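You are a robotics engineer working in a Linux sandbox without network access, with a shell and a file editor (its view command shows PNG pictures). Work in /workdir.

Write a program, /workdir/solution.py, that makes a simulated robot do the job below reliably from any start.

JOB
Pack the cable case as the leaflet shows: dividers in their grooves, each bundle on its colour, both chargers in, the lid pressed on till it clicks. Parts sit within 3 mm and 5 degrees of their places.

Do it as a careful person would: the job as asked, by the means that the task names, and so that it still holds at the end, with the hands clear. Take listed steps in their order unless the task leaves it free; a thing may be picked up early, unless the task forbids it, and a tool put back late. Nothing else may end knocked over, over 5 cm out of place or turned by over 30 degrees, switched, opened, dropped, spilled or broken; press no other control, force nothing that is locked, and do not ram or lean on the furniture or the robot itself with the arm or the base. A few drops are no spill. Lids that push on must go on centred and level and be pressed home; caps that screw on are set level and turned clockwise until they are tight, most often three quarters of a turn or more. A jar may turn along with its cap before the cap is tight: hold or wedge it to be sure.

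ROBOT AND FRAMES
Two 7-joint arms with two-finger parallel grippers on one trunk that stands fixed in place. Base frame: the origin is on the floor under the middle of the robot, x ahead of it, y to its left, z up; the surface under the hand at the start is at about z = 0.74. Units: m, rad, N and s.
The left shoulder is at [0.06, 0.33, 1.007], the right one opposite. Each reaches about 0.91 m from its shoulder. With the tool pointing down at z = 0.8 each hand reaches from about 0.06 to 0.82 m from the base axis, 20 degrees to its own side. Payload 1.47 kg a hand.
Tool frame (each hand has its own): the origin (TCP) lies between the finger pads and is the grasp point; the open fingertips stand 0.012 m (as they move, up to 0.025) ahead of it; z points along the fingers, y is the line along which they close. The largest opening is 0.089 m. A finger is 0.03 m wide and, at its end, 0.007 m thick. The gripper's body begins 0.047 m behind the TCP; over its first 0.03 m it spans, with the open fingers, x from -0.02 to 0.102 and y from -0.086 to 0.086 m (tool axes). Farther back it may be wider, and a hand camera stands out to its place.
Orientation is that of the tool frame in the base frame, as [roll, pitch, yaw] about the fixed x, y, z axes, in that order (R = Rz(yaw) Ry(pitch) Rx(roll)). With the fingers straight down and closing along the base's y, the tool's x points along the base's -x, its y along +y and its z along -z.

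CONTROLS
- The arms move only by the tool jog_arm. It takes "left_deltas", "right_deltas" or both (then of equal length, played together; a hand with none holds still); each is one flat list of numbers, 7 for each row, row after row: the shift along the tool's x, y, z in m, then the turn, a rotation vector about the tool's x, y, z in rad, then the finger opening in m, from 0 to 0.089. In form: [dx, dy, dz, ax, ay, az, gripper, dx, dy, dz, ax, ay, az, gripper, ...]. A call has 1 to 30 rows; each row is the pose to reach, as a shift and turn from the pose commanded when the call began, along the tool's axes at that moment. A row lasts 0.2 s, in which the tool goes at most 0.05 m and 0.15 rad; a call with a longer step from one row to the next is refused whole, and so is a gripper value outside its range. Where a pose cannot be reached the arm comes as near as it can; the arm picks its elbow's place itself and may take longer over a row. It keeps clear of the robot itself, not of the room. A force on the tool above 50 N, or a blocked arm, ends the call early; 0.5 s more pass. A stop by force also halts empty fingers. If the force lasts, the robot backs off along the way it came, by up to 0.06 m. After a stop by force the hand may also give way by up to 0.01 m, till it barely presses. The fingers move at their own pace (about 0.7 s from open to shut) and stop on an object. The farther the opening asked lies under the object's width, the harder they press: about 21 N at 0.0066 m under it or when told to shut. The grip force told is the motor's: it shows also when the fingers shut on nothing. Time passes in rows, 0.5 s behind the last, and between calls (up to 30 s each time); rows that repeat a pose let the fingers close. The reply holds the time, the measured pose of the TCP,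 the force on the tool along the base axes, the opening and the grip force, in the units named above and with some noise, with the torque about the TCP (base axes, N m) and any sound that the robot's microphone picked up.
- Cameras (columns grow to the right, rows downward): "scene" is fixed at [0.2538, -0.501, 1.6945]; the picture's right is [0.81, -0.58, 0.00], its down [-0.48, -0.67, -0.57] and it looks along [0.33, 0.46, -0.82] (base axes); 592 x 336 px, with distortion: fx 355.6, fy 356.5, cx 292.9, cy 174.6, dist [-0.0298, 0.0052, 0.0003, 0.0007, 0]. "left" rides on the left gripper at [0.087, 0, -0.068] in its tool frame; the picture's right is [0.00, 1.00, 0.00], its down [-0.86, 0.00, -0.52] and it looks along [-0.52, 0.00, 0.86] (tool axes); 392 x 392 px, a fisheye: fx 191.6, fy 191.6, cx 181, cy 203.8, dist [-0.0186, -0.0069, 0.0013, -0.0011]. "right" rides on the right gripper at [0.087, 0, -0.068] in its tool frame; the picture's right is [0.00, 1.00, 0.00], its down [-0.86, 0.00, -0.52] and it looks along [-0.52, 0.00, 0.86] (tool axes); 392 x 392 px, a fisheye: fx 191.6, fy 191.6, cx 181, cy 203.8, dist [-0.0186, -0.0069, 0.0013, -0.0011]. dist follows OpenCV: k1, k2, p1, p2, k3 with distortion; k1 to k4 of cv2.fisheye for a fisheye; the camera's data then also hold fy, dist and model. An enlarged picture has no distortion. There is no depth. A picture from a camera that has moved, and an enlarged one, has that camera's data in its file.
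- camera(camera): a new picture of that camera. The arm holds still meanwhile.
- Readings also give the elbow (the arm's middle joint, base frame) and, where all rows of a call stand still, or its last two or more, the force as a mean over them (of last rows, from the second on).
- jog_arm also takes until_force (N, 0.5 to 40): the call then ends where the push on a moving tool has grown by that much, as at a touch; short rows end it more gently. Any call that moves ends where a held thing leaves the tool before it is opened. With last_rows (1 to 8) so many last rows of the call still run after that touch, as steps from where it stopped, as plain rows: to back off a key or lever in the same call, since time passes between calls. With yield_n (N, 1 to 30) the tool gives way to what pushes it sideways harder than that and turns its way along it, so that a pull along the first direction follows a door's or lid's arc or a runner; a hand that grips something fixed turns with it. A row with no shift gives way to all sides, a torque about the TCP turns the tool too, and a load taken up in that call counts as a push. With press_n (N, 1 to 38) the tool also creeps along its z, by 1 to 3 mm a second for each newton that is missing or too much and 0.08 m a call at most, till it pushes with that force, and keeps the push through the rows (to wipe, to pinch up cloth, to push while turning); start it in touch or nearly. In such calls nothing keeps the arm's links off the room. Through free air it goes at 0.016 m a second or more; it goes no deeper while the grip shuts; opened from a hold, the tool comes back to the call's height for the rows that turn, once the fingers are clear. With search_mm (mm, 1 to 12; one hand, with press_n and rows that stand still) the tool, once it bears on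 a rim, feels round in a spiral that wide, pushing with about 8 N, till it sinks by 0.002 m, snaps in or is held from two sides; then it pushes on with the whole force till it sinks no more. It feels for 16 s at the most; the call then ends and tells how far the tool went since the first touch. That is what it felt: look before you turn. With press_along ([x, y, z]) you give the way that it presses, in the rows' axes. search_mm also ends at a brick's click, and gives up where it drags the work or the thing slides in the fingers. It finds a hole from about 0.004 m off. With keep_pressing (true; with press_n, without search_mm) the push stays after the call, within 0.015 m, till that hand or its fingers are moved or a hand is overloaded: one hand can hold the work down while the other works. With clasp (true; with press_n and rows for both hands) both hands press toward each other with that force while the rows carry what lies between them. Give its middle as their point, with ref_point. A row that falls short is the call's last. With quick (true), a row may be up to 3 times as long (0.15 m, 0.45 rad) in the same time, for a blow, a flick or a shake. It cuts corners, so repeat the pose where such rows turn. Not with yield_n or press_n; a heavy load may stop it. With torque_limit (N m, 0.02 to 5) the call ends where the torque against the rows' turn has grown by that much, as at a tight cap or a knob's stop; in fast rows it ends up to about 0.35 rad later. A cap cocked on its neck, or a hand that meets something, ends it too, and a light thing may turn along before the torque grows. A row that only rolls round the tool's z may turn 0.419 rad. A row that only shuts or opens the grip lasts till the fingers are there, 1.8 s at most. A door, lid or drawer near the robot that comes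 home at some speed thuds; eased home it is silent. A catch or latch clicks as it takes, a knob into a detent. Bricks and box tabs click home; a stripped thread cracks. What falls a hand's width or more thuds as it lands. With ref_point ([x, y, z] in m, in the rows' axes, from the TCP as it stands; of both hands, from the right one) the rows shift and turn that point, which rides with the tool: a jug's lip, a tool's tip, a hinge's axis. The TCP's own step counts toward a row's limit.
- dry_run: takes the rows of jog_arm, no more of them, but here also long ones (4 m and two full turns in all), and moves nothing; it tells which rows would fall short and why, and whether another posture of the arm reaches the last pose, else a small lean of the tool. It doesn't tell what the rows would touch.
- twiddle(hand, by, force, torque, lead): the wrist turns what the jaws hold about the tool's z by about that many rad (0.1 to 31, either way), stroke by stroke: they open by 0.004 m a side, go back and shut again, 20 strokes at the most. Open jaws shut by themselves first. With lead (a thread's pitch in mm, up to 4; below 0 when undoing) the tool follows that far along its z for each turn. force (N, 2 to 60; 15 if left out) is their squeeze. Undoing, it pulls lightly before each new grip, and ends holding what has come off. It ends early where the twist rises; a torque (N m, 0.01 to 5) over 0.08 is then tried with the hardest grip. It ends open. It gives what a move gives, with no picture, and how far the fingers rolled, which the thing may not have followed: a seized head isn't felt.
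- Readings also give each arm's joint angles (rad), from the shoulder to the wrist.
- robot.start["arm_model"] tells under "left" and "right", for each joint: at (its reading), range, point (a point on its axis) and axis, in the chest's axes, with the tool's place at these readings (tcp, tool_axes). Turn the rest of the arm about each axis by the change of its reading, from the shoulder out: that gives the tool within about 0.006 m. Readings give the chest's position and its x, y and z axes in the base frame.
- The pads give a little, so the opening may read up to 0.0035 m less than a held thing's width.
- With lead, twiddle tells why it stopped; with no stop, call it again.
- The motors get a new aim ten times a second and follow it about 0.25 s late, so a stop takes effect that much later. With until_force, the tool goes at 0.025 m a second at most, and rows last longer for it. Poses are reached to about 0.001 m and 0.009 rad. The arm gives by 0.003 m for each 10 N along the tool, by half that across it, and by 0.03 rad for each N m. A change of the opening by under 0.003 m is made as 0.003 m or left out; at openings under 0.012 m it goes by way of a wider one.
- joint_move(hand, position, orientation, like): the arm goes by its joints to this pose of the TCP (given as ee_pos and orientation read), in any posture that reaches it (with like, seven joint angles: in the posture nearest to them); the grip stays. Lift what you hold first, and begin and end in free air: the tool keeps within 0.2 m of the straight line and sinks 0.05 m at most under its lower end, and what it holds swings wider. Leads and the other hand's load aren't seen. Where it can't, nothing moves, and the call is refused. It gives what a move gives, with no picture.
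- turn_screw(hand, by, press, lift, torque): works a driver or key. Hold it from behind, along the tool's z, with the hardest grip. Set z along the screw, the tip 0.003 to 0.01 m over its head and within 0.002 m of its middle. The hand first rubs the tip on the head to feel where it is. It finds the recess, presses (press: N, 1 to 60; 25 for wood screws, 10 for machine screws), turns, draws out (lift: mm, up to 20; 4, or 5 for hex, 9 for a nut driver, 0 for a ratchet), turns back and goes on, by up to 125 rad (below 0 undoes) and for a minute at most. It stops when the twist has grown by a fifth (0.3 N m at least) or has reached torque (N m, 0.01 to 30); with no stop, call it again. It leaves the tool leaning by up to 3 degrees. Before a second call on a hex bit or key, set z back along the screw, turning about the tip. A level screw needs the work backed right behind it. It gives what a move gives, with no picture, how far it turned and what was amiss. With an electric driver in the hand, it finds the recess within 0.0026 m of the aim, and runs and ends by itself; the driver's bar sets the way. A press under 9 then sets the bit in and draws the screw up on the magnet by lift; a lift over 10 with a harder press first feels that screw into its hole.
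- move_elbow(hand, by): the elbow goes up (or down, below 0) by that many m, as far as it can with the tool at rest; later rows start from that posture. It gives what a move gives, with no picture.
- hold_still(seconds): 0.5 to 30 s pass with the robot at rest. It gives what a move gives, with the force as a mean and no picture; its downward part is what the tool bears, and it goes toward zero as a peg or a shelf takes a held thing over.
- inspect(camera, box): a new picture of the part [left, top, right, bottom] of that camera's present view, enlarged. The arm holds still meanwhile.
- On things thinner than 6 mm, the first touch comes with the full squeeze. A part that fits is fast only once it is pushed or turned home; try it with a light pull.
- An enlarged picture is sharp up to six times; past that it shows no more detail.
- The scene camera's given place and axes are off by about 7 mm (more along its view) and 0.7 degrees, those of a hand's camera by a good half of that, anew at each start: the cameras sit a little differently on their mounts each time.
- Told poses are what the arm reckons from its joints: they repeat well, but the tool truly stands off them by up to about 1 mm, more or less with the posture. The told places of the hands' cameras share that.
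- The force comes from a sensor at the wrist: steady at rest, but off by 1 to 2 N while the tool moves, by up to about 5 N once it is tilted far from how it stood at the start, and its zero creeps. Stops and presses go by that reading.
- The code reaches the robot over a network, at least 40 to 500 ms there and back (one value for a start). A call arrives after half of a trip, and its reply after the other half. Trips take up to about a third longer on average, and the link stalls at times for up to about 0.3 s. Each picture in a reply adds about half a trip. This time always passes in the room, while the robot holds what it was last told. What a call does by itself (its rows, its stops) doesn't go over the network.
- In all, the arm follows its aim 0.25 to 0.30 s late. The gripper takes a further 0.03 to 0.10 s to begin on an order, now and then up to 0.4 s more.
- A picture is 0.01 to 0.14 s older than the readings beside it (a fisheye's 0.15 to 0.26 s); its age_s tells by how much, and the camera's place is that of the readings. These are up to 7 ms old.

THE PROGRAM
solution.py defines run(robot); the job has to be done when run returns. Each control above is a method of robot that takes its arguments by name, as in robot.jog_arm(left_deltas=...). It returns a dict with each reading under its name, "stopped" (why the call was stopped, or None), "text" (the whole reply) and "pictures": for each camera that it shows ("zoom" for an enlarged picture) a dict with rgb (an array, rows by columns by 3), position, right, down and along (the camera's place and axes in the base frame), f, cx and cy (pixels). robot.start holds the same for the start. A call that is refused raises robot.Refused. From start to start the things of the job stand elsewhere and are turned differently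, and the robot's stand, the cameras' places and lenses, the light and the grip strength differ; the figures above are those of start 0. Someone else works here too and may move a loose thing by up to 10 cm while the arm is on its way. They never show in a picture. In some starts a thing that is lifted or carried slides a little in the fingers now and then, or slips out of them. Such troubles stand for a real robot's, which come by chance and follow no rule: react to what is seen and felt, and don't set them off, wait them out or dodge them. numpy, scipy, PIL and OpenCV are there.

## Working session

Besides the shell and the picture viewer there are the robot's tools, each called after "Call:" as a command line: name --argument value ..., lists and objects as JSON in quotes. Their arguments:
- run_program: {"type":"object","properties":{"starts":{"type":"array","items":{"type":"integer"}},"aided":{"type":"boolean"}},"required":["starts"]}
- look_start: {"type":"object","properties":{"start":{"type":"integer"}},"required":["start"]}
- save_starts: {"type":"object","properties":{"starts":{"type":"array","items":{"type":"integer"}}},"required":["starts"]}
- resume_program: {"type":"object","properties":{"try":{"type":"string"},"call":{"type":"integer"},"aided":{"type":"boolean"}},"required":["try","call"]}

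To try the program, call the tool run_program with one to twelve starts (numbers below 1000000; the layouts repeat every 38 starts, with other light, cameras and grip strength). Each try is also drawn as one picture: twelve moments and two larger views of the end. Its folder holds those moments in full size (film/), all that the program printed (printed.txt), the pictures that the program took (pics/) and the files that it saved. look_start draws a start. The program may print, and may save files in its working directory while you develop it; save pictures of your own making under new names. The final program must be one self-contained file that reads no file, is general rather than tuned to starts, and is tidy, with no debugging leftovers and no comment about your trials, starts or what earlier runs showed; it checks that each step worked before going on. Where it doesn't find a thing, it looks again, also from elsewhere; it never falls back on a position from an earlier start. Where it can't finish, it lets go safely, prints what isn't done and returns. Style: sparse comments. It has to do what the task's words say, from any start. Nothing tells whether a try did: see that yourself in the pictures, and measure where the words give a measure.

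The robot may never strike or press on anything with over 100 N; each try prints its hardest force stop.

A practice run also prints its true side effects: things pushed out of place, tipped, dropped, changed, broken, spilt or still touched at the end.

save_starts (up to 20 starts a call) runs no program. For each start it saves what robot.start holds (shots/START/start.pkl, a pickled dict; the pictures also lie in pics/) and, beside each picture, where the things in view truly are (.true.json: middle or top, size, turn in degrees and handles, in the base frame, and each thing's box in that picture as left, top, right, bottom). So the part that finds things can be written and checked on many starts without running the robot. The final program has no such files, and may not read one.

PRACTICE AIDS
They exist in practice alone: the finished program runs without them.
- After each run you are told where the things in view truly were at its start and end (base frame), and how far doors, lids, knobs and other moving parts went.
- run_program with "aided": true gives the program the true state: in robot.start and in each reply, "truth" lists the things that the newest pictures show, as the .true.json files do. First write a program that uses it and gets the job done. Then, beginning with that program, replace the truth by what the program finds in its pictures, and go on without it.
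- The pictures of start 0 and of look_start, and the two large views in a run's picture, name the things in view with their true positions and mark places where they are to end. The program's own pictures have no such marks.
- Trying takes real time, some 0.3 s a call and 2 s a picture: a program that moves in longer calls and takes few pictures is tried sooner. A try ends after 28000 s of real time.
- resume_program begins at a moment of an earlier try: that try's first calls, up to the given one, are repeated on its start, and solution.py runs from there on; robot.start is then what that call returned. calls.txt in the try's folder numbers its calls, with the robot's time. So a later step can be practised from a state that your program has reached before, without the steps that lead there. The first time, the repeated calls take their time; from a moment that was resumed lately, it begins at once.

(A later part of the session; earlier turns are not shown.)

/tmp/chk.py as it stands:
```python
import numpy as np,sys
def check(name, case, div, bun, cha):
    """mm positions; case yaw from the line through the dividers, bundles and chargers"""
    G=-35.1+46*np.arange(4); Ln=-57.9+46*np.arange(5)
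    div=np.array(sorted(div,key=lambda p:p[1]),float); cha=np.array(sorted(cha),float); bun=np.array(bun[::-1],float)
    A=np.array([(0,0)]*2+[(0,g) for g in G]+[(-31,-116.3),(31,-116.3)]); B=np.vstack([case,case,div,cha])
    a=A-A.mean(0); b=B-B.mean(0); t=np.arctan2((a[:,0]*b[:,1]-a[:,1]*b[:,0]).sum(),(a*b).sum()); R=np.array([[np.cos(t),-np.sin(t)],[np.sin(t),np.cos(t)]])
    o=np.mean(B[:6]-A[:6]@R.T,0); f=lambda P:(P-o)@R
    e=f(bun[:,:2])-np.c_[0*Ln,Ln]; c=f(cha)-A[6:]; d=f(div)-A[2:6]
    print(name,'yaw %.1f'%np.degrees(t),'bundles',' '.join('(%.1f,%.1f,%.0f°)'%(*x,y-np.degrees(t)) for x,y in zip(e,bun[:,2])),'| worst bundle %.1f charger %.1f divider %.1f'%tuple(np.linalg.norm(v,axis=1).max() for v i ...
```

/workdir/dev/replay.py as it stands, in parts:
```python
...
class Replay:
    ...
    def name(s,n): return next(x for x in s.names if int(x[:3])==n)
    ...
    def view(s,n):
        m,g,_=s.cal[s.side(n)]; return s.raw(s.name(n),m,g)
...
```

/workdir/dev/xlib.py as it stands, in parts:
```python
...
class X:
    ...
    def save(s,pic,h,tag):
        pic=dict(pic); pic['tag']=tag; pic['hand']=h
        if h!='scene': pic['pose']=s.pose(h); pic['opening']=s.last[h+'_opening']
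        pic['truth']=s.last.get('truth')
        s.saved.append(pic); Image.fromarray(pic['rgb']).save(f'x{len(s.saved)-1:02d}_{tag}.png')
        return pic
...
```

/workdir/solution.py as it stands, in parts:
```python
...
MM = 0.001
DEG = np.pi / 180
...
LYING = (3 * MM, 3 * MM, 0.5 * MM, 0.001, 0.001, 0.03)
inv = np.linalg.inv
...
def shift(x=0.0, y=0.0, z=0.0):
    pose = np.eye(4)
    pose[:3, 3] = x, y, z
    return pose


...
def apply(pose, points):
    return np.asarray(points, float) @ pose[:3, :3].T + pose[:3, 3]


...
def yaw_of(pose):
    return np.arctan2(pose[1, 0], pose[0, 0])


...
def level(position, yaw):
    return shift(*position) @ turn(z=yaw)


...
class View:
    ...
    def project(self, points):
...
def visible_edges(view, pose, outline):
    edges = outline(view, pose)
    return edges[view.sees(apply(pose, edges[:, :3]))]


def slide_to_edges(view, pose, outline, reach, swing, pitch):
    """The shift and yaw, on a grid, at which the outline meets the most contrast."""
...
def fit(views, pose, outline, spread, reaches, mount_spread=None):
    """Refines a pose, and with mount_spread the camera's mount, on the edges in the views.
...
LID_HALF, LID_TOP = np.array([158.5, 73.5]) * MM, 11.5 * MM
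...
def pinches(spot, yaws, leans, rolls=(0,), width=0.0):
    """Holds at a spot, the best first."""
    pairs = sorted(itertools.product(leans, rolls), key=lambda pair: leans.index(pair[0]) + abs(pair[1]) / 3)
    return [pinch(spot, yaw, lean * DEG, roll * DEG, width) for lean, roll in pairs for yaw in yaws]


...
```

```bash
cd /workdir; cat > /tmp/c66.py <<'E'
exec(open('/tmp/chk.py').read())
check('154',(549,-5),[(551,98),(551,52),(549,-40),(550,6)],[(551,122,-3),(551,75,0),(550,30,2),(549,-16,0),(549,-61,-1)],[(517,-120),(580,-121)])
check('158',(598,39),[(598,142),(598,4),(598,50),(598,96)],[(598,165,-1),(598,118,0),(598,73,1),(598,28,0),(597,-19,-2)],[(566,-77),(628,-78)])
check('159',(547,40),[(548,143),(547,50),(547,97),(547,5)],[(548,166,-2),(547,120,1),(546,75,2),(547,28,0),(546,-17,-1)],[(515,-76),(578,-77)])
check('160',(599,42),[(599,100),(599,146),(599,53),(599,7)],[(599,169,-1),(599,122,0),(598,76,1),(599,31,0),(598,-15,-2)],[(630,-74),(567,-73)])
check('161',(552,-8),[(552,49),(552,-43),(552,95),(552,3)],[(552,119,-1),(551,72,1),(552,26,3),(551,-20,0),(552,-66,-1)],[(522,-124),(584,-124)])
check('162',(600,36),[(600,139),(601,93),(601,47),(601,1)],[(600,163,-1),(600,116,1),(600,71,2),(600,25,1),(600,-21,-2)],[(570,-80),(632,-80)])
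check('163',(601,-63),[(601,-6),(601,41),(601,-52),(602,-98)],[(601,64,-1),(602,17,2),(601,-27,2),(602,-74,1),(602,-120,-1)],[(572,-179),(634,-179)])
check('164',(550,89),[(552,193),(549,54),(550,100),(550,147)],[(551,215,-2),(551,169,1),(550,124,1),(550,78,-1),(549,32,-3)],[(517,-26),(580,-28)])
check('165',(551,-7),[(551,4),(551,96),(551,50),(551,-42)],[(551,120,-1),(551,73,1),(551,27,2),(551,-19,1),(550,-64,-1)],[(521,-123),(583,-123)])
check('166',(549,90),[(549,147),(549,101),(549,55),(550,193)],[(549,216,-2),(548,170,1),(548,124,2),(549,78,0),(549,33,-1)],[(516,-27),(581,-27)])
check('167',(550,-60),[(547,44),(548,-2),(550,-48),(552,-94)],[(547,68,1),(548,20,3),(548,-26,4),(552,-71,2),(552,-116,1)],[(523,-177),(586,-175)])
E
python3 /tmp/c66.py; grep -n "def fit_lid" -A75 solution.py; ls runs/066_start159/pics/*.png | tail -60 | xargs -n1 basename | tr '\n' ' '
python3 - <<'E'
from PIL import Image, ImageDraw
import glob, numpy as np
ds=sorted(glob.glob('runs/066_*'))
W=Image.new('RGB',(4*400,3*300))
for i,d in enumerate(ds):
    x=sorted(glob.glob(d+'/film/*.png'))[-1]
    im=Image.open(x).convert('RGB'); w,h=im.size
    im=im.crop((int(w*.28),int(h*.2),int(w*.8),int(h*.88))).resize((400,300),Image.BICUBIC)
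    ImageDraw.Draw(im).text((4,4),d[-3:],fill=(255,255,0))
    W.paste(im,((i%4)*400,(i//4)*300))
Image.fromarray(np.clip(np.array(W)*1.3,0,255).astype('uint8')).save('/tmp/s066.png')
f=sorted(glob.glob('runs/066_start159/pics/*.png'))[-12:]
W=Image.new('RGB',(4*392,3*392))
for i,x in enumerate(f):
    im=Image.open(x).convert('RGB').resize((392,392)); ImageDraw.Draw(im).text((4,4),x.split('/')[-1],fill=(255,255,0)); W.paste(im,((i%4)*392,(i//4)*392))
Image.fromarray(np.clip(np.array(W)*1.4,0,255).astype('uint8')).save('/tmp/s159.png')
E
```

```text
154 yaw -0.7 bundles (0.1,1.8,-0°) (-0.4,0.8,1°) (0.0,0.8,3°) (0.5,-0.2,1°) (-0.1,0.8,-2°) | worst bundle 1.8 charger 1.1 divider 0.7
158 yaw -0.3 bundles (-0.6,-0.2,-2°) (0.2,0.8,0°) (-0.1,-0.2,1°) (-0.3,-1.2,0°) (-0.6,-0.2,-1°) | worst bundle 1.2 charger 0.6 divider 0.4
159 yaw -0.3 bundles (-0.7,1.0,-1°) (0.0,-0.0,0°) (-1.2,1.0,2°) (-0.5,-0.0,1°) (0.2,0.0,-2°) | worst bundle 1.6 charger 0.8 divider 0.8
160 yaw -0.2 bundles (-0.7,0.5,-2°) (0.1,0.5,0°) (-1.0,-0.5,1°) (-0.2,-0.5,0°) (-0.3,0.5,-1°) | worst bundle 1.2 charger 1.0 divider 0.7
161 yaw 0.3 bundles (-0.4,-0.2,-1°) (-1.2,-0.2,-0°) (0.1,-0.2,3°) (-0.7,-0.2,1°) (0.5,0.8,-1°) | worst bundle 1.2 charger 0.5 divider 0.4
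162 yaw 0.2 bundles (-0.8,0.8,-2°) (-0.6,0.8,1°) (-0.5,0.8,2°) (-0.3,-0.2,1°) (-0.2,0.8,-1°) | worst bundle 1.1 charger 0.3 divider 0.6
163 yaw 0.6 bundles (0.0,0.7,-2°) (0.5,0.7,0°) (-0.0,1.7,1°) (1.4,-0.3,1°) (0.9,0.7,-2°) | worst bundle 1.7 charger 0.6 divider 1.1
164 yaw -0.8 bundles (-0.0,0.5,-2°) (0.3,0.5,-0°) (-0.3,0.5,2°) (0.0,-0.5,2°) (-0.7,-0.5,-1°) | worst bundle 0.8 charger 1.1 divider 1.0
165 yaw 0.3 bundles (-1.4,0.8,-1°) (-0.2,-0.2,1°) (0.1,-0.2,2°) (0.3,-0.2,1°) (0.5,0.8,-1°) | worst bundle 1.6 charger 0.5 divider 0.4
166 yaw -0.3 bundles (0.2,0.8,-1°) (0.0,-0.2,0°) (-1.2,-0.2,2°) (-1.5,-0.2,1°) (-0.7,-0.2,-2°) | worst bundle 1.5 charger 1.7 divider 0.4
167 yaw 2.0 bundles (-0.3,1.1,-1°) (1.3,0.1,-0°) (-1.1,-0.8,2°) (0.5,-0.8,1°) (1.2,1.2,-1°) | worst bundle 1.7 charger 0.9 divider 0.6
1963:    def fit_lid(self):
1964-        """Hooks the lid over one corner of the case, lays it down and presses. Returns whether it clicked."""
1965-        grasp = self.take_lid()
1966-        arm = grasp.arm
1967-        arm.move(raised(grasp.tool, 0.012))
1968-        seen = refine(arm.look(), grasp.carried, lid_outline, 2 * MM, (3 * MM, MM, MM, 0.05, 0.01, 0.01), 0.45)
1969-        if seen is None:
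1970-            raise Setback("the lid was not seen in the fingers")
1971-        if self.setbacks % 3 < 2:
1972-            grasp.hold = inv(seen) @ arm.tool
1973-
1974-        def pose(sunk, tilt, gap):
1975-            corner = grasp.seat @ shift(*LID_HALF + gap, -sunk)
1976-            return corner @ turn(-3 * DEG * tilt, 1.2 * DEG * tilt) @ shift(*-LID_HALF) @ grasp.hold
1977-
1978-        self.hover(arm, pose(-0.025, 0, 0))
1979-        depth = 4.5 * MM
1980-        self.probe(arm, lambda gap: [self.case @ pose(sunk, 1, gap) for sunk in (-4 * MM, depth)], (2.5 * MM, 4 * MM))
1981-        self.probe(arm, lambda gap: [self.case @ pose(depth, tilt, gap) for tilt in (1, 0)],
1982-                   np.array([-1.2, -2, -3]) * MM, force=4)
1983-        top = arm.aim
1984-        for travel in (0.012, 0.02, 0.028):
1985-            arm.feel(raised(top, -travel), force=35, pace=2 * MM)
1986-            if clicked := arm.heard_click():
1987-                break
1988-        arm.follow([arm.tool])
1989-        self.release(HANDLE.gap)
1990-        arm.rise(0.06)
1991-        return clicked
1992-
1993-    def press_lid(self):
1994-        for y in (0.06, -0.06, 0.12, -0.12):
1995-            arm, _ = self.poke(touches(shift(0, y, RIM + 4 * MM)), 36, beyond=0.012)
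1996-            clicked = arm.heard_click()
1997-            arm.rise(0.07)
1998-            if clicked:
1999-                return
2000-        raise Setback("the lid did not click")
2001-
2002-    def review(self):
2003-        """Goes over the bundles again, which a jolt of the case may have shifted."""
2004-        for colour in reversed(range(5)):
2005-            self.persist(self.lay_bundle, colour, True)
2006-        self.known, self.fallen = [], False
2007-
2008-    def pack_dividers(self):
2009-        for groove in reversed(range(4)):
2010-            self.persist(self.set_divider, groove)
2011-        self.outline, self.fallen = case_outline(range(4), patches=False), False
2012-
2013-    def pack_bundles(self):
2014-        for colour in reversed(range(5)):
2015-            self.persist(self.lay_bundle, colour)
2016-        self.review()
2017-
2018-    def pack_chargers(self):
2019-        case = self.case
2020-        for pocket in range(2):
2021-            self.persist(self.seat_charger, pocket)
2022-        if self.fallen or distance(case, self.case) > 3 * MM:
2023-            self.review()
2024-
2025-    def close_lid(self):
2026-        if not self.persist(self.fit_lid):
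2027-            self.persist(self.press_lid, tries=2)
2028-
2029-    def pack(self):
2030-        steps = {"finding the case": self.prepare, "the dividers": self.pack_dividers, "the bundles": self.pack_bundles,
2031-                 "the chargers": self.pack_chargers, "the lid": self.close_lid}
2032-        for done, action in enumerate(steps.values()):
2033-            try:
2034-                action()
2035-            except (Setback, self.robot.Refused) as trouble:
2036-                print(f"Not done: {', '.join(list(steps)[done:])} ({trouble}).")
2037-                break
2038-        for arm in self.arms:
612_zoom.png 616_left.png 617_zoom.png 619_zoom.png 626_right.png 627_zoom.png 629_zoom.png 633_right.png 634_zoom.png 636_zoom.png 640_right.png 643_zoom.png 647_zoom.png 651_zoom.png 659_right.png 660_zoom.png 682_right.png 685_zoom.png 689_zoom.png 693_zoom.png 703_right.png 704_zoom.png 723_left.png 727_left.png 732_left.png 734_left.png 738_left.png 740_left.png 743_left.png 748_left.png 750_left.png 754_left.png 756_left.png 759_left.png 764_left.png 766_left.png 771_left.png 773_left.png 776_left.png 781_left.png 783_left.png 787_left.png 789_left.png 792_left.png 794_left.png 799_left.png 801_left.png 805_left.png 807_left.png 810_left.png 816_left.png 818_left.png 822_left.png 824_left.png 827_left.png 832_left.png 834_left.png 838_left.png 840_left.png 843_left.png 
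```

View /tmp/s066.png

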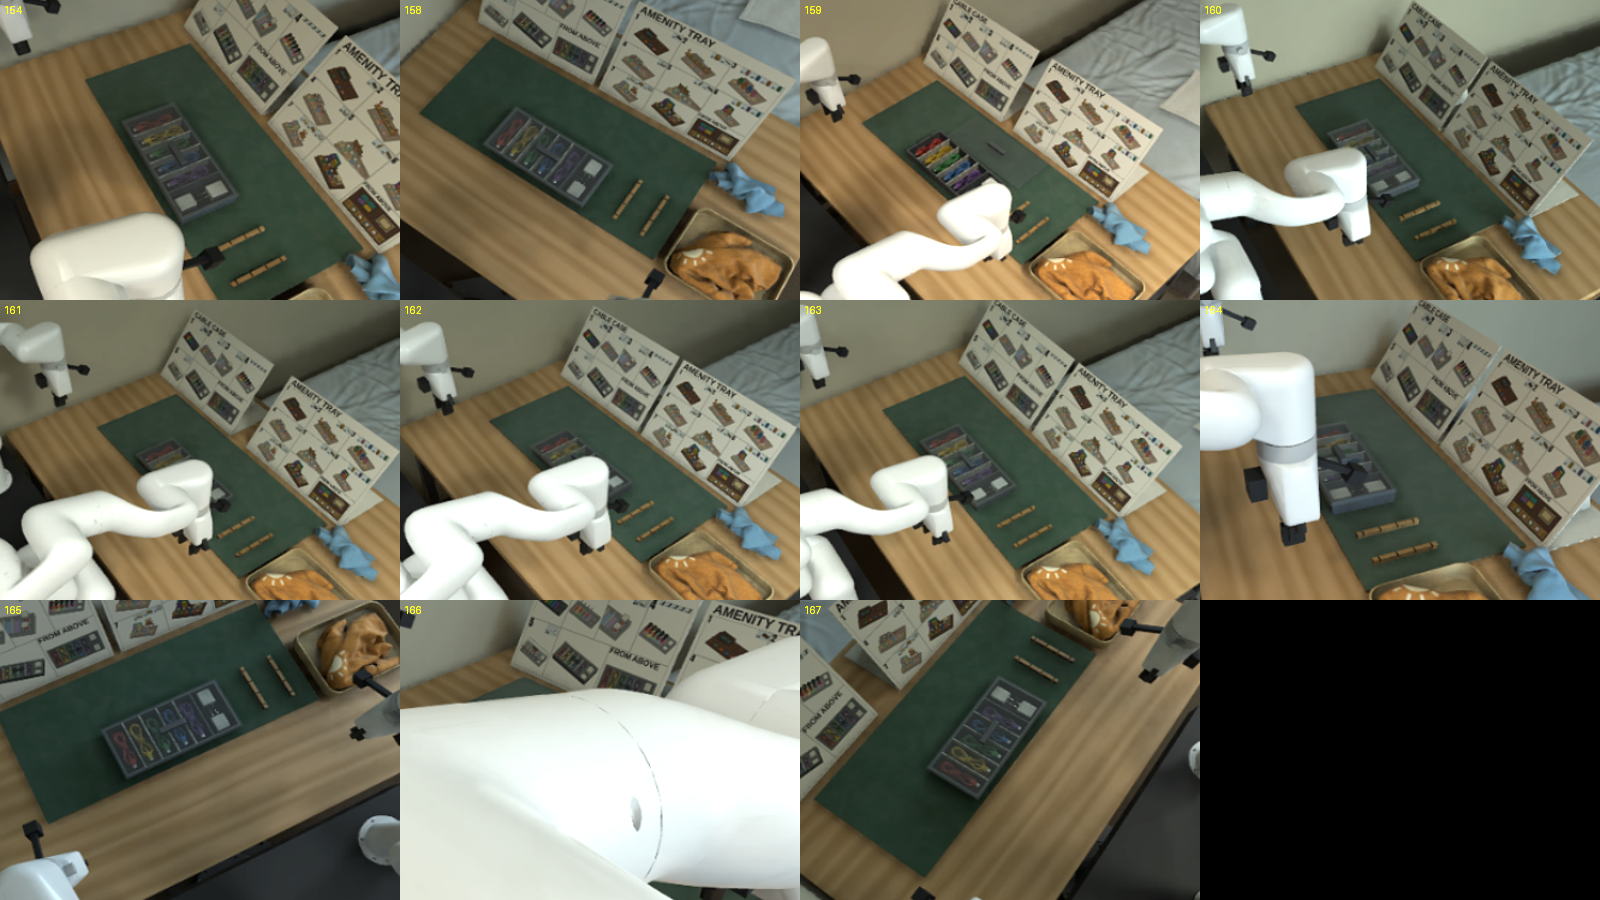

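View /tmp/s159.png

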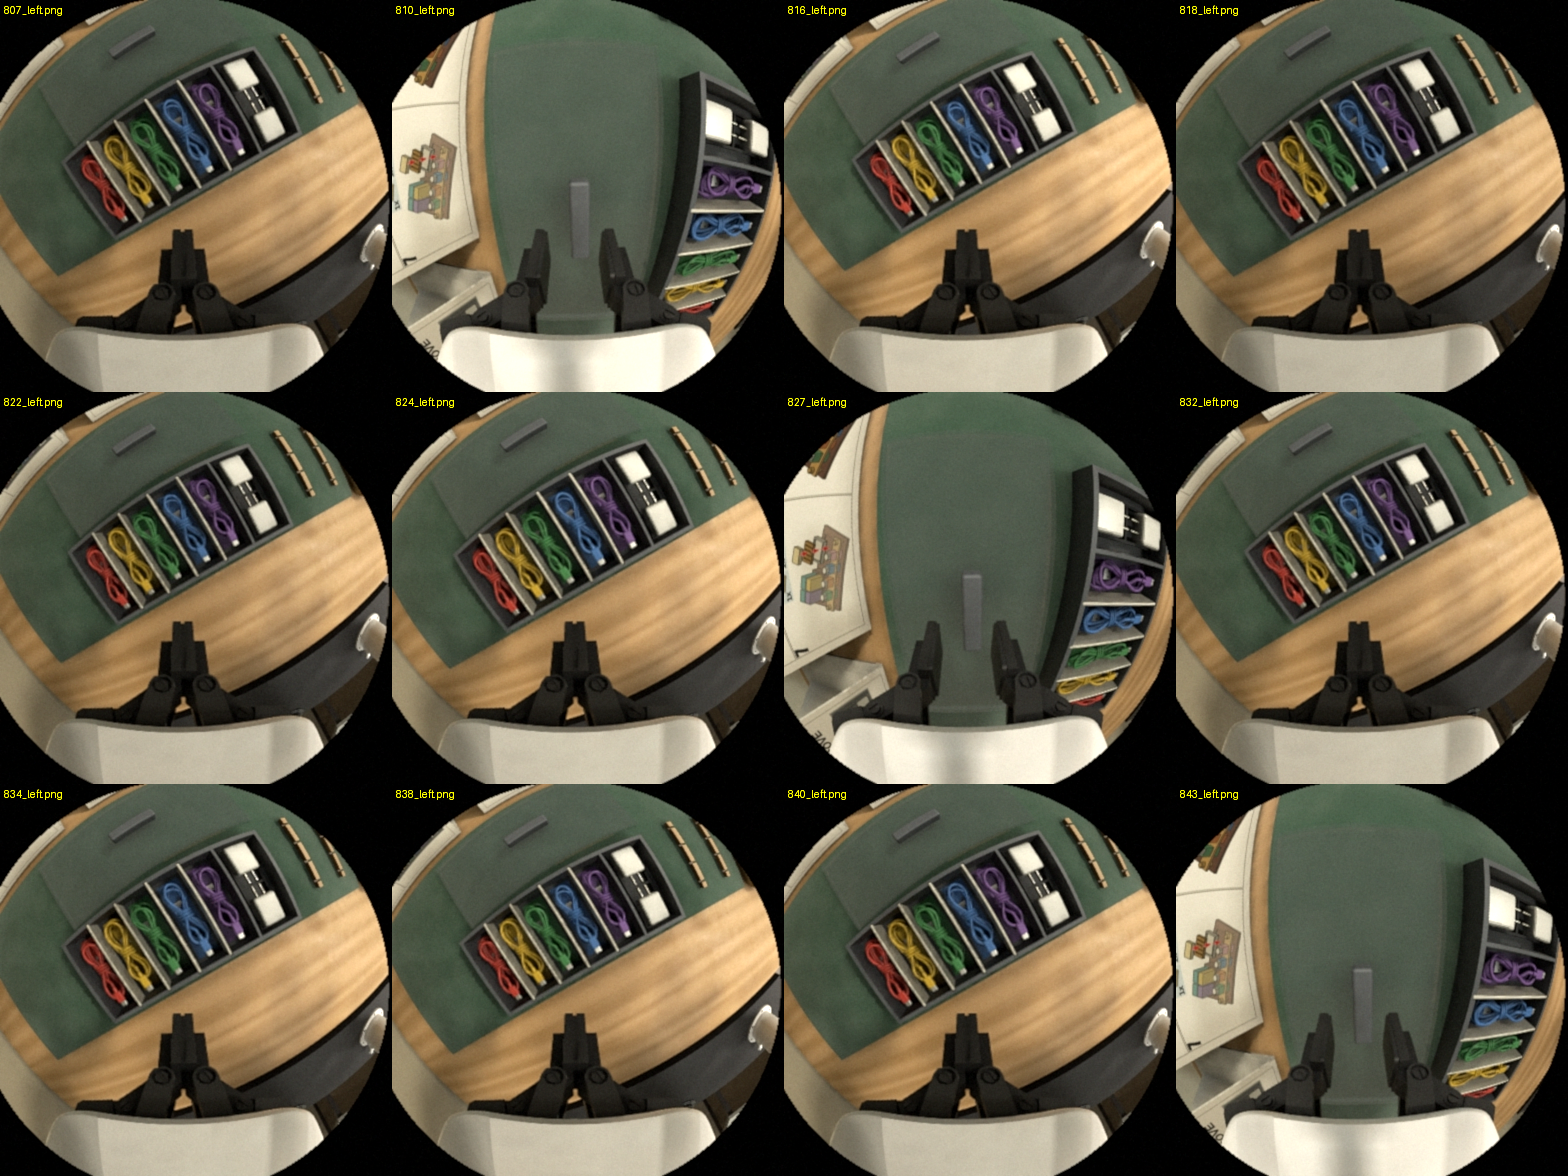

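```bash
cd /workdir; grep -n "def take_lid" -B32 -A40 solution.py | sed -n 1,80p; grep -n "^def refine" -A14 solution.py; grep -n "^def lid_outline" -B3 -A75 solution.py; grep -n "^def fit(" -A42 solution.py
```

```text
1900-                arm.travel(raised(start, 0.03))
1901-                if arm.feel(start, pace=2.5 * MM):
1902-                    arm.feel(end, force=6, pace=2.5 * MM)
1903-                arm.rise(0.04)
1904-                return shift(*forward * 0.03) @ place
1905-        raise Setback("the charger lies out of reach")
1906-
1907-    def lower_charger(self, grasp):
1908-        arm = grasp.arm
1909-        self.hover(arm, raised(grasp.seat @ grasp.hold, 0.04))
1910-        view = arm.look(apply(grasp.carried, (0, 0, 0.012)), 0.045)
1911-        seen = refine(view, grasp.carried, charger_outline, 2 * MM, HELD, 0.5)
1912-        if seen is None:
1913-            raise Setback("the charger was not seen in the fingers")
1914-        grasp.hold = inv(seen) @ arm.tool
1915-        goal = self.case @ grasp.seat @ grasp.hold
1916-        arm.move(raised(goal, 0.036))
1917-        arm.feel(raised(goal, 0.021), pace=3 * MM)
1918-        offsets = [(0, 0), (0, 0.6), (0, -0.6), (0.8, 0), (-0.8, 0), (0.8, 1), (-0.8, -1), (0.8, -1), (-0.8, 1)]
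1919-        self.probe(arm, lambda offset: [shift(*offset, z) @ goal for z in (0.02, 3 * MM)], np.array(offsets) * MM)
1920-        arm.feel(raised(arm.aim, -7 * MM), force=4)
1921-        width = arm.opening
1922-        for slack in (1.7, 2.0, 2.3):
1923-            arm.grip(0.0)
1924-            arm.grip(width + slack * MM)
1925-            if arm.squeeze < 1.5:
1926-                break
1927-        self.grasp = None
1928-        arm.rise(0.016, pace=3 * MM)
1929-        arm.gap = 0.046
1930-        arm.rise(0.03)
1931-
1932:    def take_lid(self):
1933-        seat, handle = shift(z=RIM) @ turn(z=np.pi / 2), shift(z=LID_TOP + 2 * MM)
1934-
1935-        def plan(lid, leans=(10, 0, 20, 30)):
1936-            ways = [way for way in HALF_TURNS if lid[:3, 0] @ (self.case @ seat @ way)[:3, 0] > -0.1]
1937-            return self.plan(Grasp(lid @ end, hold, seat @ way @ end, HANDLE)
1938-                             for hold in pinches(handle, (0,), leans) for end in HALF_TURNS for way in ways)
1939-
1940-        def sight(arm, pose):
1941-            view = arm.look()
1942-            seen = refine(view, raised(pose, arm.height - pose[2, 3]), lid_outline, 10 * MM, LYING, 0.5)
1943-            return seen if seen is not None and fit([view], seen, lid_ends, (0,) * 6, [1.5 * MM])[2] > 0.25 else None
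1944-
1945-        if self.setbacks:
1946-            with suppress(Setback):
1947-                self.find_case(self.nearest(place_of(self.case))[0])
1948-        for _ in range(3):
1949-            lid = first(spot_lid(chart, self.beside(chart) | over_case(chart, self.case), self.case)
1950-                        for chart in self.survey((0.15, 0), 20 * MM, 2 * MM))
1951-            if lid is None:
1952-                raise Setback("the lid was not found")
1953-            lies_flat = lid[2, 3] < self.case[2, 3] + 2 * MM
1954-            if lies_flat and (grasp := plan(lid)):
1955-                self.take(grasp, sight)
1956-                return grasp
1957-            way = turn(z=np.sign(lid[:3, 0] @ self.case[:3, 1]) * np.pi / 2)
1958-            places = (self.origin @ shift(0.166, y) @ way for y in (0, 0.11, -0.11, 0.16, -0.16))
1959-            self.set_aside(lid, pinches(handle, (0, np.pi), (10, 0, 20, 30, 40), ROLLS), HANDLE_ASKEW,
1960-                           (place for place in places if plan(place, (10, 20))), sight if lies_flat else None)
1961-        raise Setback("the lid does not come to lie well")
1962-
1963-    def fit_lid(self):
1964-        """Hooks the lid over one corner of the case, lays it down and presses. Returns whether it clicked."""
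1965-        grasp = self.take_lid()
1966-        arm = grasp.arm
1967-        arm.move(raised(grasp.tool, 0.012))
1968-        seen = refine(arm.look(), grasp.carried, lid_outline, 2 * MM, (3 * MM, MM, MM, 0.05, 0.01, 0.01), 0.45)
1969-        if seen is None:
1970-            raise Setback("the lid was not seen in the fingers")
1971-        if self.setbacks % 3 < 2:
1972-            grasp.hold = inv(seen) @ arm.tool
405:def refine(view, pose, outline, reach, spread, least_share):
406-    """A thing's pose within reach of a guess, or None."""
407-    if reach > 3 * MM:
408-        lever = np.abs(outline(view, pose)[:, :2]).max()
409-        pose = slide_to_edges(view, pose, outline, reach, min(0.7 * reach / lever, 0.2), max(reach / 7, MM))
410-    pose, _, share = fit([view], pose, outline, spread, np.array([3, 2, 1.5, 1, 0.8]) * MM)
411-    return pose if share > least_share else None
412-
413-
414-# The case. Its origin is the middle of its underside; y runs from the charger bay to the red lane.
415-
416-COLOURS = ("purple", "blue", "green", "yellow", "red")
417-HUES = ((284, 40), (212, 18), (128, 26), (52, 11), (4, 14))
418-TINT = np.array([0.766, 1, 0.725])
419-CONTRASTS = np.array([(0.3, -1, 0.7), (-1, 0.1, 0.9), (-0.7, 1, -0.3), (0.55, 0.45, -1), (1, -0.5, -0.5)])
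815-SLOPES = np.mgrid[-0.24:0.24:17j, -0.45:0.45:31j].reshape(2, -1).T
816-
817-
818:def lid_outline(view, pose):
819-    return silhouette(view, pose, LID, BLUISH, 5 * MM)
820-
821-
822-def lid_ends(view, pose):
823-    edges = lid_outline(view, pose)
824-    return edges[np.abs(edges[:, 4]) > 0.7]
825-
826-
827-def resting(flat, case):
828-    """The pose in which the lid comes to rest over a place: on the board, on the case or leaning on it."""
829-    on_case = (np.abs(apply(inv(case) @ flat, LID_PLATE)[:, :2]) < (0.07, 0.155)).all(1)
830-    heights = ((RIM - 2 * MM) * on_case - SLOPES @ LID_PLATE[:, :2].T).max(1)
831-    lengthwise, crosswise = np.arctan(SLOPES[heights.argmin()])
832-    return raised(flat, case[2, 3] + heights.min() - flat[2, 3]) @ turn(x=crosswise, y=-lengthwise)
833-
834-
835-def greyness(rgb):
836-    return whiteness(rgb) / (rgb.max(-1) + 1)
837-
838-
839-def haze_sinks(chart, ignore):
840-    """A map whose sum over a patch tells along how many metres of its outline the board turns greyer."""
841-    blur = 2 * MM / chart.pitch
842-    slopes = np.array(np.gradient(greyness(cv2.GaussianBlur(chart.rgb, (0, 0), blur)))) / chart.pitch
843-    usable = chart.seen & ~ignore & binary_erosion(~chart.clean(is_wood(chart.rgb), 8 * MM, 4 * MM), iterations=2)
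844-    down, right = binary_erosion(usable, iterations=2) * np.tanh(slopes / 20) * chart.pitch
845-    return -cv2.GaussianBlur(np.gradient(down, axis=0) + np.gradient(right, axis=1), (0, 0), blur)
846-
847-
848-def is_veiled(view, case):
849-    """Whether the lanes' colours look washed out, as they do under the lid."""
850-    eye = apply(inv(case), view.eye)
851-    points = apply(case, [(x, y, 0.018) for x in np.linspace(-0.045, 0.045, 16) for y in LANES])
852-    points = points[view.sees(points) & np.tile(np.abs(LANES - eye[1]) < 0.45 * eye[2], 16)]
853-    return len(points) > 24 and np.median(greyness(view.sample(view.project(points)[None]))) > 0.33
854-
855-
856-def spot_lid(chart, ignore, case):
857-    """The lid's pose from the haze that it casts on the board and on the case, or None."""
858-    def evidence(pose):
859-        return sinks[chart.covered_by(apply(pose, LID))].sum()
860-
861-    def best_near(pose, pitches, score):
862-        for pitch in pitches:
863-            pose = max((resting(level(place_of(pose) + (x, y, 0), yaw_of(pose) + swing / 0.2), case)
864-                        for x, y, swing in itertools.product(np.arange(-4, 5) * pitch, repeat=3)), key=score)
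865-        return pose
866-
867-    sinks, guesses = haze_sinks(chart, ignore), []
868-    for yaw in np.arange(0, 180, 2) * DEG:
869-        patch = np.float32(chart.within(chart.pose @ turn(z=yaw), *LID_HALF))
870-        sums = cv2.filter2D(sinks, -1, patch, borderType=cv2.BORDER_CONSTANT)
871-        guesses.append((sums.max(), level(chart.points.reshape(-1, 3)[sums.argmax()], yaw_of(chart.pose) + yaw)))
872-    pose = best_near(max(guesses, key=lambda guess: guess[0])[1], (6 * MM, 1.5 * MM), evidence)
873-    if evidence(pose) > 0.2:
874-        return pose
875-    if is_veiled(chart.view, case):
876-        shut = apply(case @ turn(z=np.pi / 2), LID)[:, :2]
877-        return best_near(case @ turn(z=np.pi / 2), (8 * MM, 2 * MM),
878-                         lambda pose: evidence(pose) - 2 * norm(apply(pose, LID)[:, :2] - shut, axis=1).mean())
879-    return None
880-
881-
882-# The arms.
883-
884-SCATTER = np.array([0.7 * MM] * 3 + [0.0055] * 3)
885-JOINT_EASE = np.array([1, 1, 0.06, 1, 1, 1, 1])
886-HAND_HULL = np.vstack([
887-    corners((-0.015, -0.035, 0.0), (0.015, 0.035, 0.02)),
888-    corners((-0.02, -0.086, -0.077), (0.04, 0.086, -0.047)),
889-    corners((0.04, -0.035, -0.09), (0.11, 0.035, -0.047)),
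890-    corners((-0.06, -0.06, -0.27), (0.06, 0.06, -0.15)),
891-])
892-
893-
359:def fit(views, pose, outline, spread, reaches, mount_spread=None):
360-    """Refines a pose, and with mount_spread the camera's mount, on the edges in the views.
361-
362-    spread is the expected error of each of the pose's six freedoms. Returns the pose, the
363-    mount's correction and the share of the edge points that were met.
364-    """
365-    prior = np.r_[spread, mount_spread or ()] + 1e-7
366-    state = np.zeros(len(prior))
367-    cameras = [view.camera for view in views]
368-
369-    def adopt(state):
370-        mount = step(state[6:]) if mount_spread else np.eye(4)
371-        for view, camera in zip(views, cameras):
372-            view.camera = camera @ mount
373-        return pose @ step(state[:6]), mount
374-
375-    def misses(state):
376-        now = adopt(state)[0]
377-        return np.concatenate([
378-            ((view.project(apply(now, points)) - pixels) * normal).sum(1) * view.pixel_size(place_of(now))
379-            for view, points, pixels, normal in matches
380-        ])
381-
382-    for reach in reaches:
383-        now, matches, total = adopt(state)[0], [], 0
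384-        for view in views:
385-            edges = visible_edges(view, now, outline)
386-            total += len(edges)
387-            if len(edges):
388-                pixels, normal, found = match_edges(view, now, edges, reach)
389-                matches.append((view, edges[found, :3], pixels[found], normal[found]))
390-        if sum(len(match[1]) for match in matches) < 6:
391-            return (*adopt(0 * state), 0.0)
392-        miss = misses(state)
393-        slopes = np.array([(misses(state + d) - miss) / 1e-5 for d in 1e-5 * np.eye(len(state))]).T * prior
394-        move = np.zeros(len(state))
395-        for scale in np.geomspace(reach, max(reach / 5, 0.2 * MM), 6):
396-            weight = 1 / (1 + ((miss + slopes @ move) / scale) ** 2) ** 1.5 / (0.6 * MM) ** 2
397-            normal_matrix = slopes.T * weight @ slopes + np.eye(len(state))
398-            move = -np.linalg.solve(normal_matrix, slopes.T * weight @ miss + state / prior)
399-        state = state + move * prior
400-    tolerance = max(0.5 * MM, 0.7 * views[0].pixel_size(place_of(pose)))
401-    share = (np.abs(misses(state)) < tolerance).sum() / total
```

```bash
cd /workdir; cat > /tmp/l159.py <<'E'
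exec(open('/workdir/dev/replay.py').read())
from PIL import ImageDraw
R=Replay('066_start159')
h=R.cal['left'][2][2,3]
true=level((0.708,0.02,h),92*DEG)
ims=[]
for n in (727,743,759,776,794,810,827,843):
    v=R.view(n)
    for g in (true, true@level((0.004,-0.003,0),0.01), true@level((-0.005,0.003,0),-0.015)):
        pose=slide_to_edges(v,g,lid_outline,10*MM,min(0.7*0.01/0.16,0.2),10*MM/7)
        pose,_,share=fit([v],pose,lid_outline,LYING,np.array([3,2,1.5,1,0.8])*MM)
        ends=fit([v],pose,lid_ends,(0,)*6,[1.5*MM])[2]
        print(n,'(%.1f,%.1f) yaw %.1f share %.2f ends %.2f'%(*(pose[:2,3]/MM),yaw_of(pose)/DEG,share,ends),end=' | ')
    print()
    if n in (810,843):
        im=Image.open(f'{R.d}/pics/{R.name(n)}.png').convert('RGB').resize((784,784),Image.BICUBIC)
        im=Image.fromarray(np.clip((np.array(im)-30.)*2.4,0,255).astype('uint8'))
        if n==843:
            d=ImageDraw.Draw(im)
            for p in v.project(apply(pose,visible_edges(v,pose,lid_outline)[:,:3]))*2+0.5: d.ellipse((p[0]-1,p[1]-1,p[0]+1,p[1]+1),fill=(255,0,0))
        ims.append(np.array(im))
Image.fromarray(np.hstack(ims)).save('/tmp/l159.png')
E
python3 /tmp/l159.py; grep -n "^def match_edges" -A26 solution.py; grep -n "^BLUISH\|^LYING\|^LID\|BLUISH *=" solution.py; grep -n "def persist" -A30 solution.py
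```

```text
727 (696.9,24.0) yaw 89.6 share 0.38 ends 0.17 | 727 (709.1,21.2) yaw 92.5 share 0.66 ends 0.21 | 727 (696.9,23.6) yaw 89.7 share 0.37 ends 0.17 | 
743 (697.2,24.1) yaw 89.6 share 0.37 ends 0.00 | 743 (709.0,21.9) yaw 92.4 share 0.59 ends 0.00 | 743 (697.1,22.1) yaw 89.6 share 0.36 ends 0.00 | 
759 (697.0,24.9) yaw 89.6 share 0.37 ends 0.00 | 759 (709.0,21.0) yaw 92.4 share 0.62 ends 0.17 | 759 (696.9,21.5) yaw 89.6 share 0.37 ends 0.00 | 
776 (697.1,26.8) yaw 89.6 share 0.35 ends 0.00 | 776 (709.1,21.3) yaw 92.4 share 0.64 ends 0.00 | 776 (697.1,22.1) yaw 89.6 share 0.36 ends 0.00 | 
794 (697.1,25.8) yaw 89.6 share 0.35 ends 0.00 | 794 (709.2,20.8) yaw 92.3 share 0.65 ends 0.24 | 794 (697.0,22.0) yaw 89.6 share 0.38 ends 0.21 | 
810 (697.0,21.7) yaw 89.7 share 0.37 ends 0.10 | 810 (709.0,20.1) yaw 92.4 share 0.68 ends 0.17 | 810 (697.0,21.4) yaw 89.7 share 0.37 ends 0.10 | 
827 (697.4,23.4) yaw 89.7 share 0.37 ends 0.00 | 827 (709.0,21.0) yaw 92.5 share 0.60 ends 0.00 | 827 (697.4,23.4) yaw 89.7 share 0.37 ends 0.00 | 
843 (697.2,23.0) yaw 89.7 share 0.37 ends 0.00 | 843 (709.2,21.4) yaw 92.4 share 0.62 ends 0.21 | 843 (697.2,23.1) yaw 89.7 share 0.37 ends 0.00 | 
313:def match_edges(view, pose, edges, reach):
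314-    """For each edge point: the pixel where the picture shows it, its normal and whether it was found."""
315-    pixels, along, normal = edge_pixels(view, pose, edges)
316-    span = max(reach / view.pixel_size(place_of(pose)), 2.0)
317-    offsets = np.arange(-span - 1.5, span + 1.51, 0.5)
318-    line = pixels[:, None] + offsets[None, :, None] * normal[:, None]
319-    colours = np.mean([view.sample(line + t * along[:, None]) for t in (-2, 0, 2)], axis=0)
320-    slope = 2 * gaussian_filter1d((colours * edges[:, None, 6:]).sum(2), 1.2, axis=1, order=1)
321-    slope /= 0.5 * (colours.mean(2) + view.rgb.mean())
322-    best = 2 + np.argmax((slope * np.exp(-0.5 * (offsets / span) ** 2))[:, 2:-2], axis=1)
323-    rows = np.arange(len(best))
324-    best += np.argmax([slope[rows, best + k] for k in (-1, 0, 1)], axis=0) - 1
325-    before, peak, after = (slope[rows, best + k] for k in (-1, 0, 1))
326-    found = (peak > 0.015) & (peak >= before) & (peak >= after)
327-    fraction = np.clip(0.5 * (before - after) / (before - 2 * peak + after - 1e-9), -1, 1)
328-    return pixels + normal * (offsets[best] + 0.5 * fraction)[:, None], normal, found
329-
330-
331-def visible_edges(view, pose, outline):
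332-    edges = outline(view, pose)
333-    return edges[view.sees(apply(pose, edges[:, :3]))]
334-
335-
336-def slide_to_edges(view, pose, outline, reach, swing, pitch):
337-    """The shift and yaw, on a grid, at which the outline meets the most contrast."""
338-    edges = visible_edges(view, pose, outline)
339-    if len(edges) < 8:
19:LYING = (3 * MM, 3 * MM, 0.5 * MM, 0.001, 0.001, 0.03)
420:BLUISH, WHITISH = np.array([(-0.3, 0.1, 1.0), (0.4, 0.2, 0.5)])
812:LID_HALF, LID_TOP = np.array([158.5, 73.5]) * MM, 11.5 * MM
813:LID = corners((*-LID_HALF, 0), (*LID_HALF, LID_TOP))
814:LID_PLATE = np.mgrid[-1:1:22j, -1:1:11j, :1].reshape(3, -1).T * (*LID_HALF, 0)
1542:    def persist(self, action, *arguments, tries=15):
1543-        self.blocked = []
1544-        for self.setbacks in range(tries):
1545-            try:
1546-                return action(*arguments)
1547-            except (Setback, self.robot.Refused, ValueError, IndexError, cv2.error) as trouble:
1548-                print(f"{action.__name__}: {trouble}")
1549-                self.recover()
1550-                if not isinstance(trouble, Blocked):
1551-                    self.blocked.clear()
1552-        raise Setback(f"given up after {tries} tries")
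1553-
1554-
1555-# The job.
1556-
1557-HELD = (3 * MM, 0.5 * MM, 1.5 * MM, 0.004, 0.03, 0.01)
1558-FACES = Jaws(0.016, 0.0015, 0.0045)
1559-EDGES, EDGES_ASKEW = Jaws(0.042, 0.026, 0.034), Jaws(0.042, 0.0015, 0.034, slack=0.011)
1560-PLUG, WAIST, COIL = Jaws(0.021, 0.0095, 0.013), Jaws(0.038, 0.015, 0.033), Jaws(0.048, 0.015, 0.036)
1561-COIL_ASKEW, BODY_ASKEW = Jaws(0.052, 0.006, 0.04, slack=0.02), Jaws(0.06, 0.018, 0.056, slack=0.018)
1562-SIDES, SIDES_ASKEW = Jaws(0.046, 0.034, 0.038), Jaws(0.052, 0.034, 0.043)
1563-HANDLE, HANDLE_ASKEW = Jaws(0.034, 0.014, 0.018, load=3.2), Jaws(0.046, 0.014, 0.023, slack=0.025, load=3.2)
1564-
1565-
1566-class Packer(Bench):
1567-    """The steps of the leaflet."""
1568-
1569-    def set_divider(self, groove):
1570-        seat = shift(0, GROOVES[groove], FLOOR)
1571-        if self.setbacks:
1572-            self.find_case(self.nearest(place_of(self.case))[0])
```

View /tmp/l159.png

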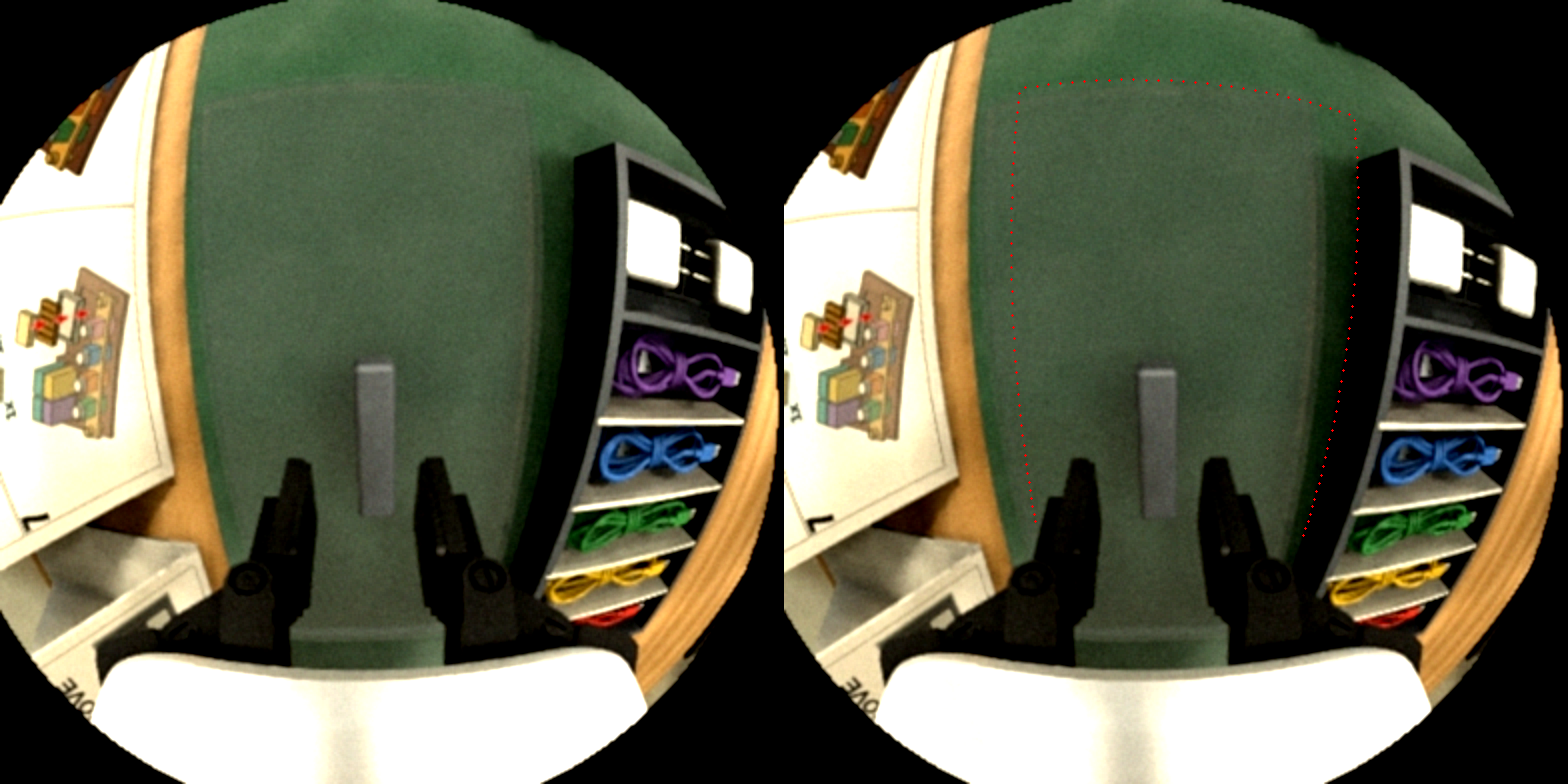

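```bash
cd /workdir; grep -n "def survey" -A22 solution.py; grep -n "def beside" -A6 solution.py; cat > /tmp/m159.py <<'E'
exec(open('/workdir/dev/replay.py').read())
R=Replay('066_start159')
h=R.cal['left'][2][2,3]; origin=R.cal['right'][2]
case=level((0.547,0.040,h),-0.3*DEG)
for a,n in ((723,727),(740,743),(756,759),(773,776),(789,792),(807,810),(824,827),(840,843)):
    sv=R.view(a); v=R.view(n)
    # the survey pose follows from where the hand went
    tool=v.camera@inv(R.cal['left'][0])
    g=None
    for lean in (10,):
        hold=pinches(shift(z=LID_TOP+2*MM),(0,),(lean,))[0]
        g=tool@inv(hold)
    g=level((g[0,3],g[1,3],h),yaw_of(g))
    print(n,'aim (%.1f,%.1f,%.1f)'%(*(g[:2,3]/MM),yaw_of(g)/DEG),end=' ')
    pose,_,share=fit([v],g,lid_outline,LYING,np.array([3,2,1.5,1,0.8])*MM)
    print('narrow (%.1f,%.1f,%.1f) share %.2f'%(*(pose[:2,3]/MM),yaw_of(pose)/DEG,share))
E
python3 /tmp/m159.py; grep -n "def approach" -A4 solution.py
```

```text
1245:    def survey(self, expected, height, pitch):
1246-        """Yields a chart from one lookout after another; after a setback the first shows the case."""
1247-        lookouts = sorted(LOOKOUTS, key=lambda lookout: norm(lookout - expected))
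1248-        for spot in [self.case] * (self.setbacks > 0) + [self.origin @ shift(x, y) for x, y in lookouts]:
1249-            with suppress(OutOfReach):
1250-                arm, (view,) = self.inspect(place_of(spot), 0.27)
1251-                yield Chart(view, raised(spot, arm.height - spot[2, 3] + height), 0.27, 0.28, pitch)
1252-
1253-    def stereo(self, point, radius, across=None):
1254-        """Two views of a point from places that lie apart along a direction, by default side by side."""
1255-        outward = turn(z=self.nearest(point)[0].bearing(shift(*point)))
1256-        across = outward[:3, 1] if across is None else across
1257-        steps = np.outer(np.array([0.045, -0.045]) - 0.015 * (across @ outward[:3, 0]), across)
1258-        self.views = self.inspect(point, 0.175, radius, steps)[1]
1259-        return self.views
1260-
1261-    def clutter(self, tool, gap):
1262-        """How uneven the last two views are where the open fingers would come down."""
1263-        spots = [tool @ shift(0, side * (gap / 2 + 0.006), 0.015) for side in (1, -1)]
1264-        return max(np.log(Chart(view, spot, 0.017, 0.008, MM).rgb + 20).std((0, 1)).mean()
1265-                   for view in self.views for spot in spots)
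1266-
1267-    def free_places(self):
1234:    def beside(self, chart):
1235-        """The cells that lie beside the work place."""
1236-        x, y, _ = np.moveaxis(apply(inv(self.origin), chart.points), -1, 0)
1237-        return (x > 0.268) | (y < -0.388) | (y > 0.535)
1238-
1239-    def off_limits(self, chart):
1240-        """The cells beside the work place and those of the case or, after a setback, of known parts of it."""
727 aim (707.4,19.4,-87.6) narrow (709.1,21.1,-87.5) share 0.65
743 aim (712.5,21.2,-88.6) narrow (715.0,20.5,-90.4) share 0.44
759 aim (712.5,20.2,-88.5) narrow (715.3,20.9,-90.5) share 0.46
776 aim (711.8,20.5,-88.6) narrow (709.1,21.3,-87.6) share 0.63
792 aim (714.2,21.1,-88.6) narrow (715.5,22.6,-90.4) share 0.46
810 aim (713.4,20.8,-88.7) narrow (715.4,21.6,-90.4) share 0.44
827 aim (713.7,20.9,-88.3) narrow (715.1,22.6,-90.4) share 0.46
843 aim (712.7,19.2,-88.4) narrow (715.5,22.8,-90.4) share 0.50
1161:    def approach(self):
1162-        return backed(self.tool, 0.04)
1163-
1164-    @property
1165-    def carried(self):
```

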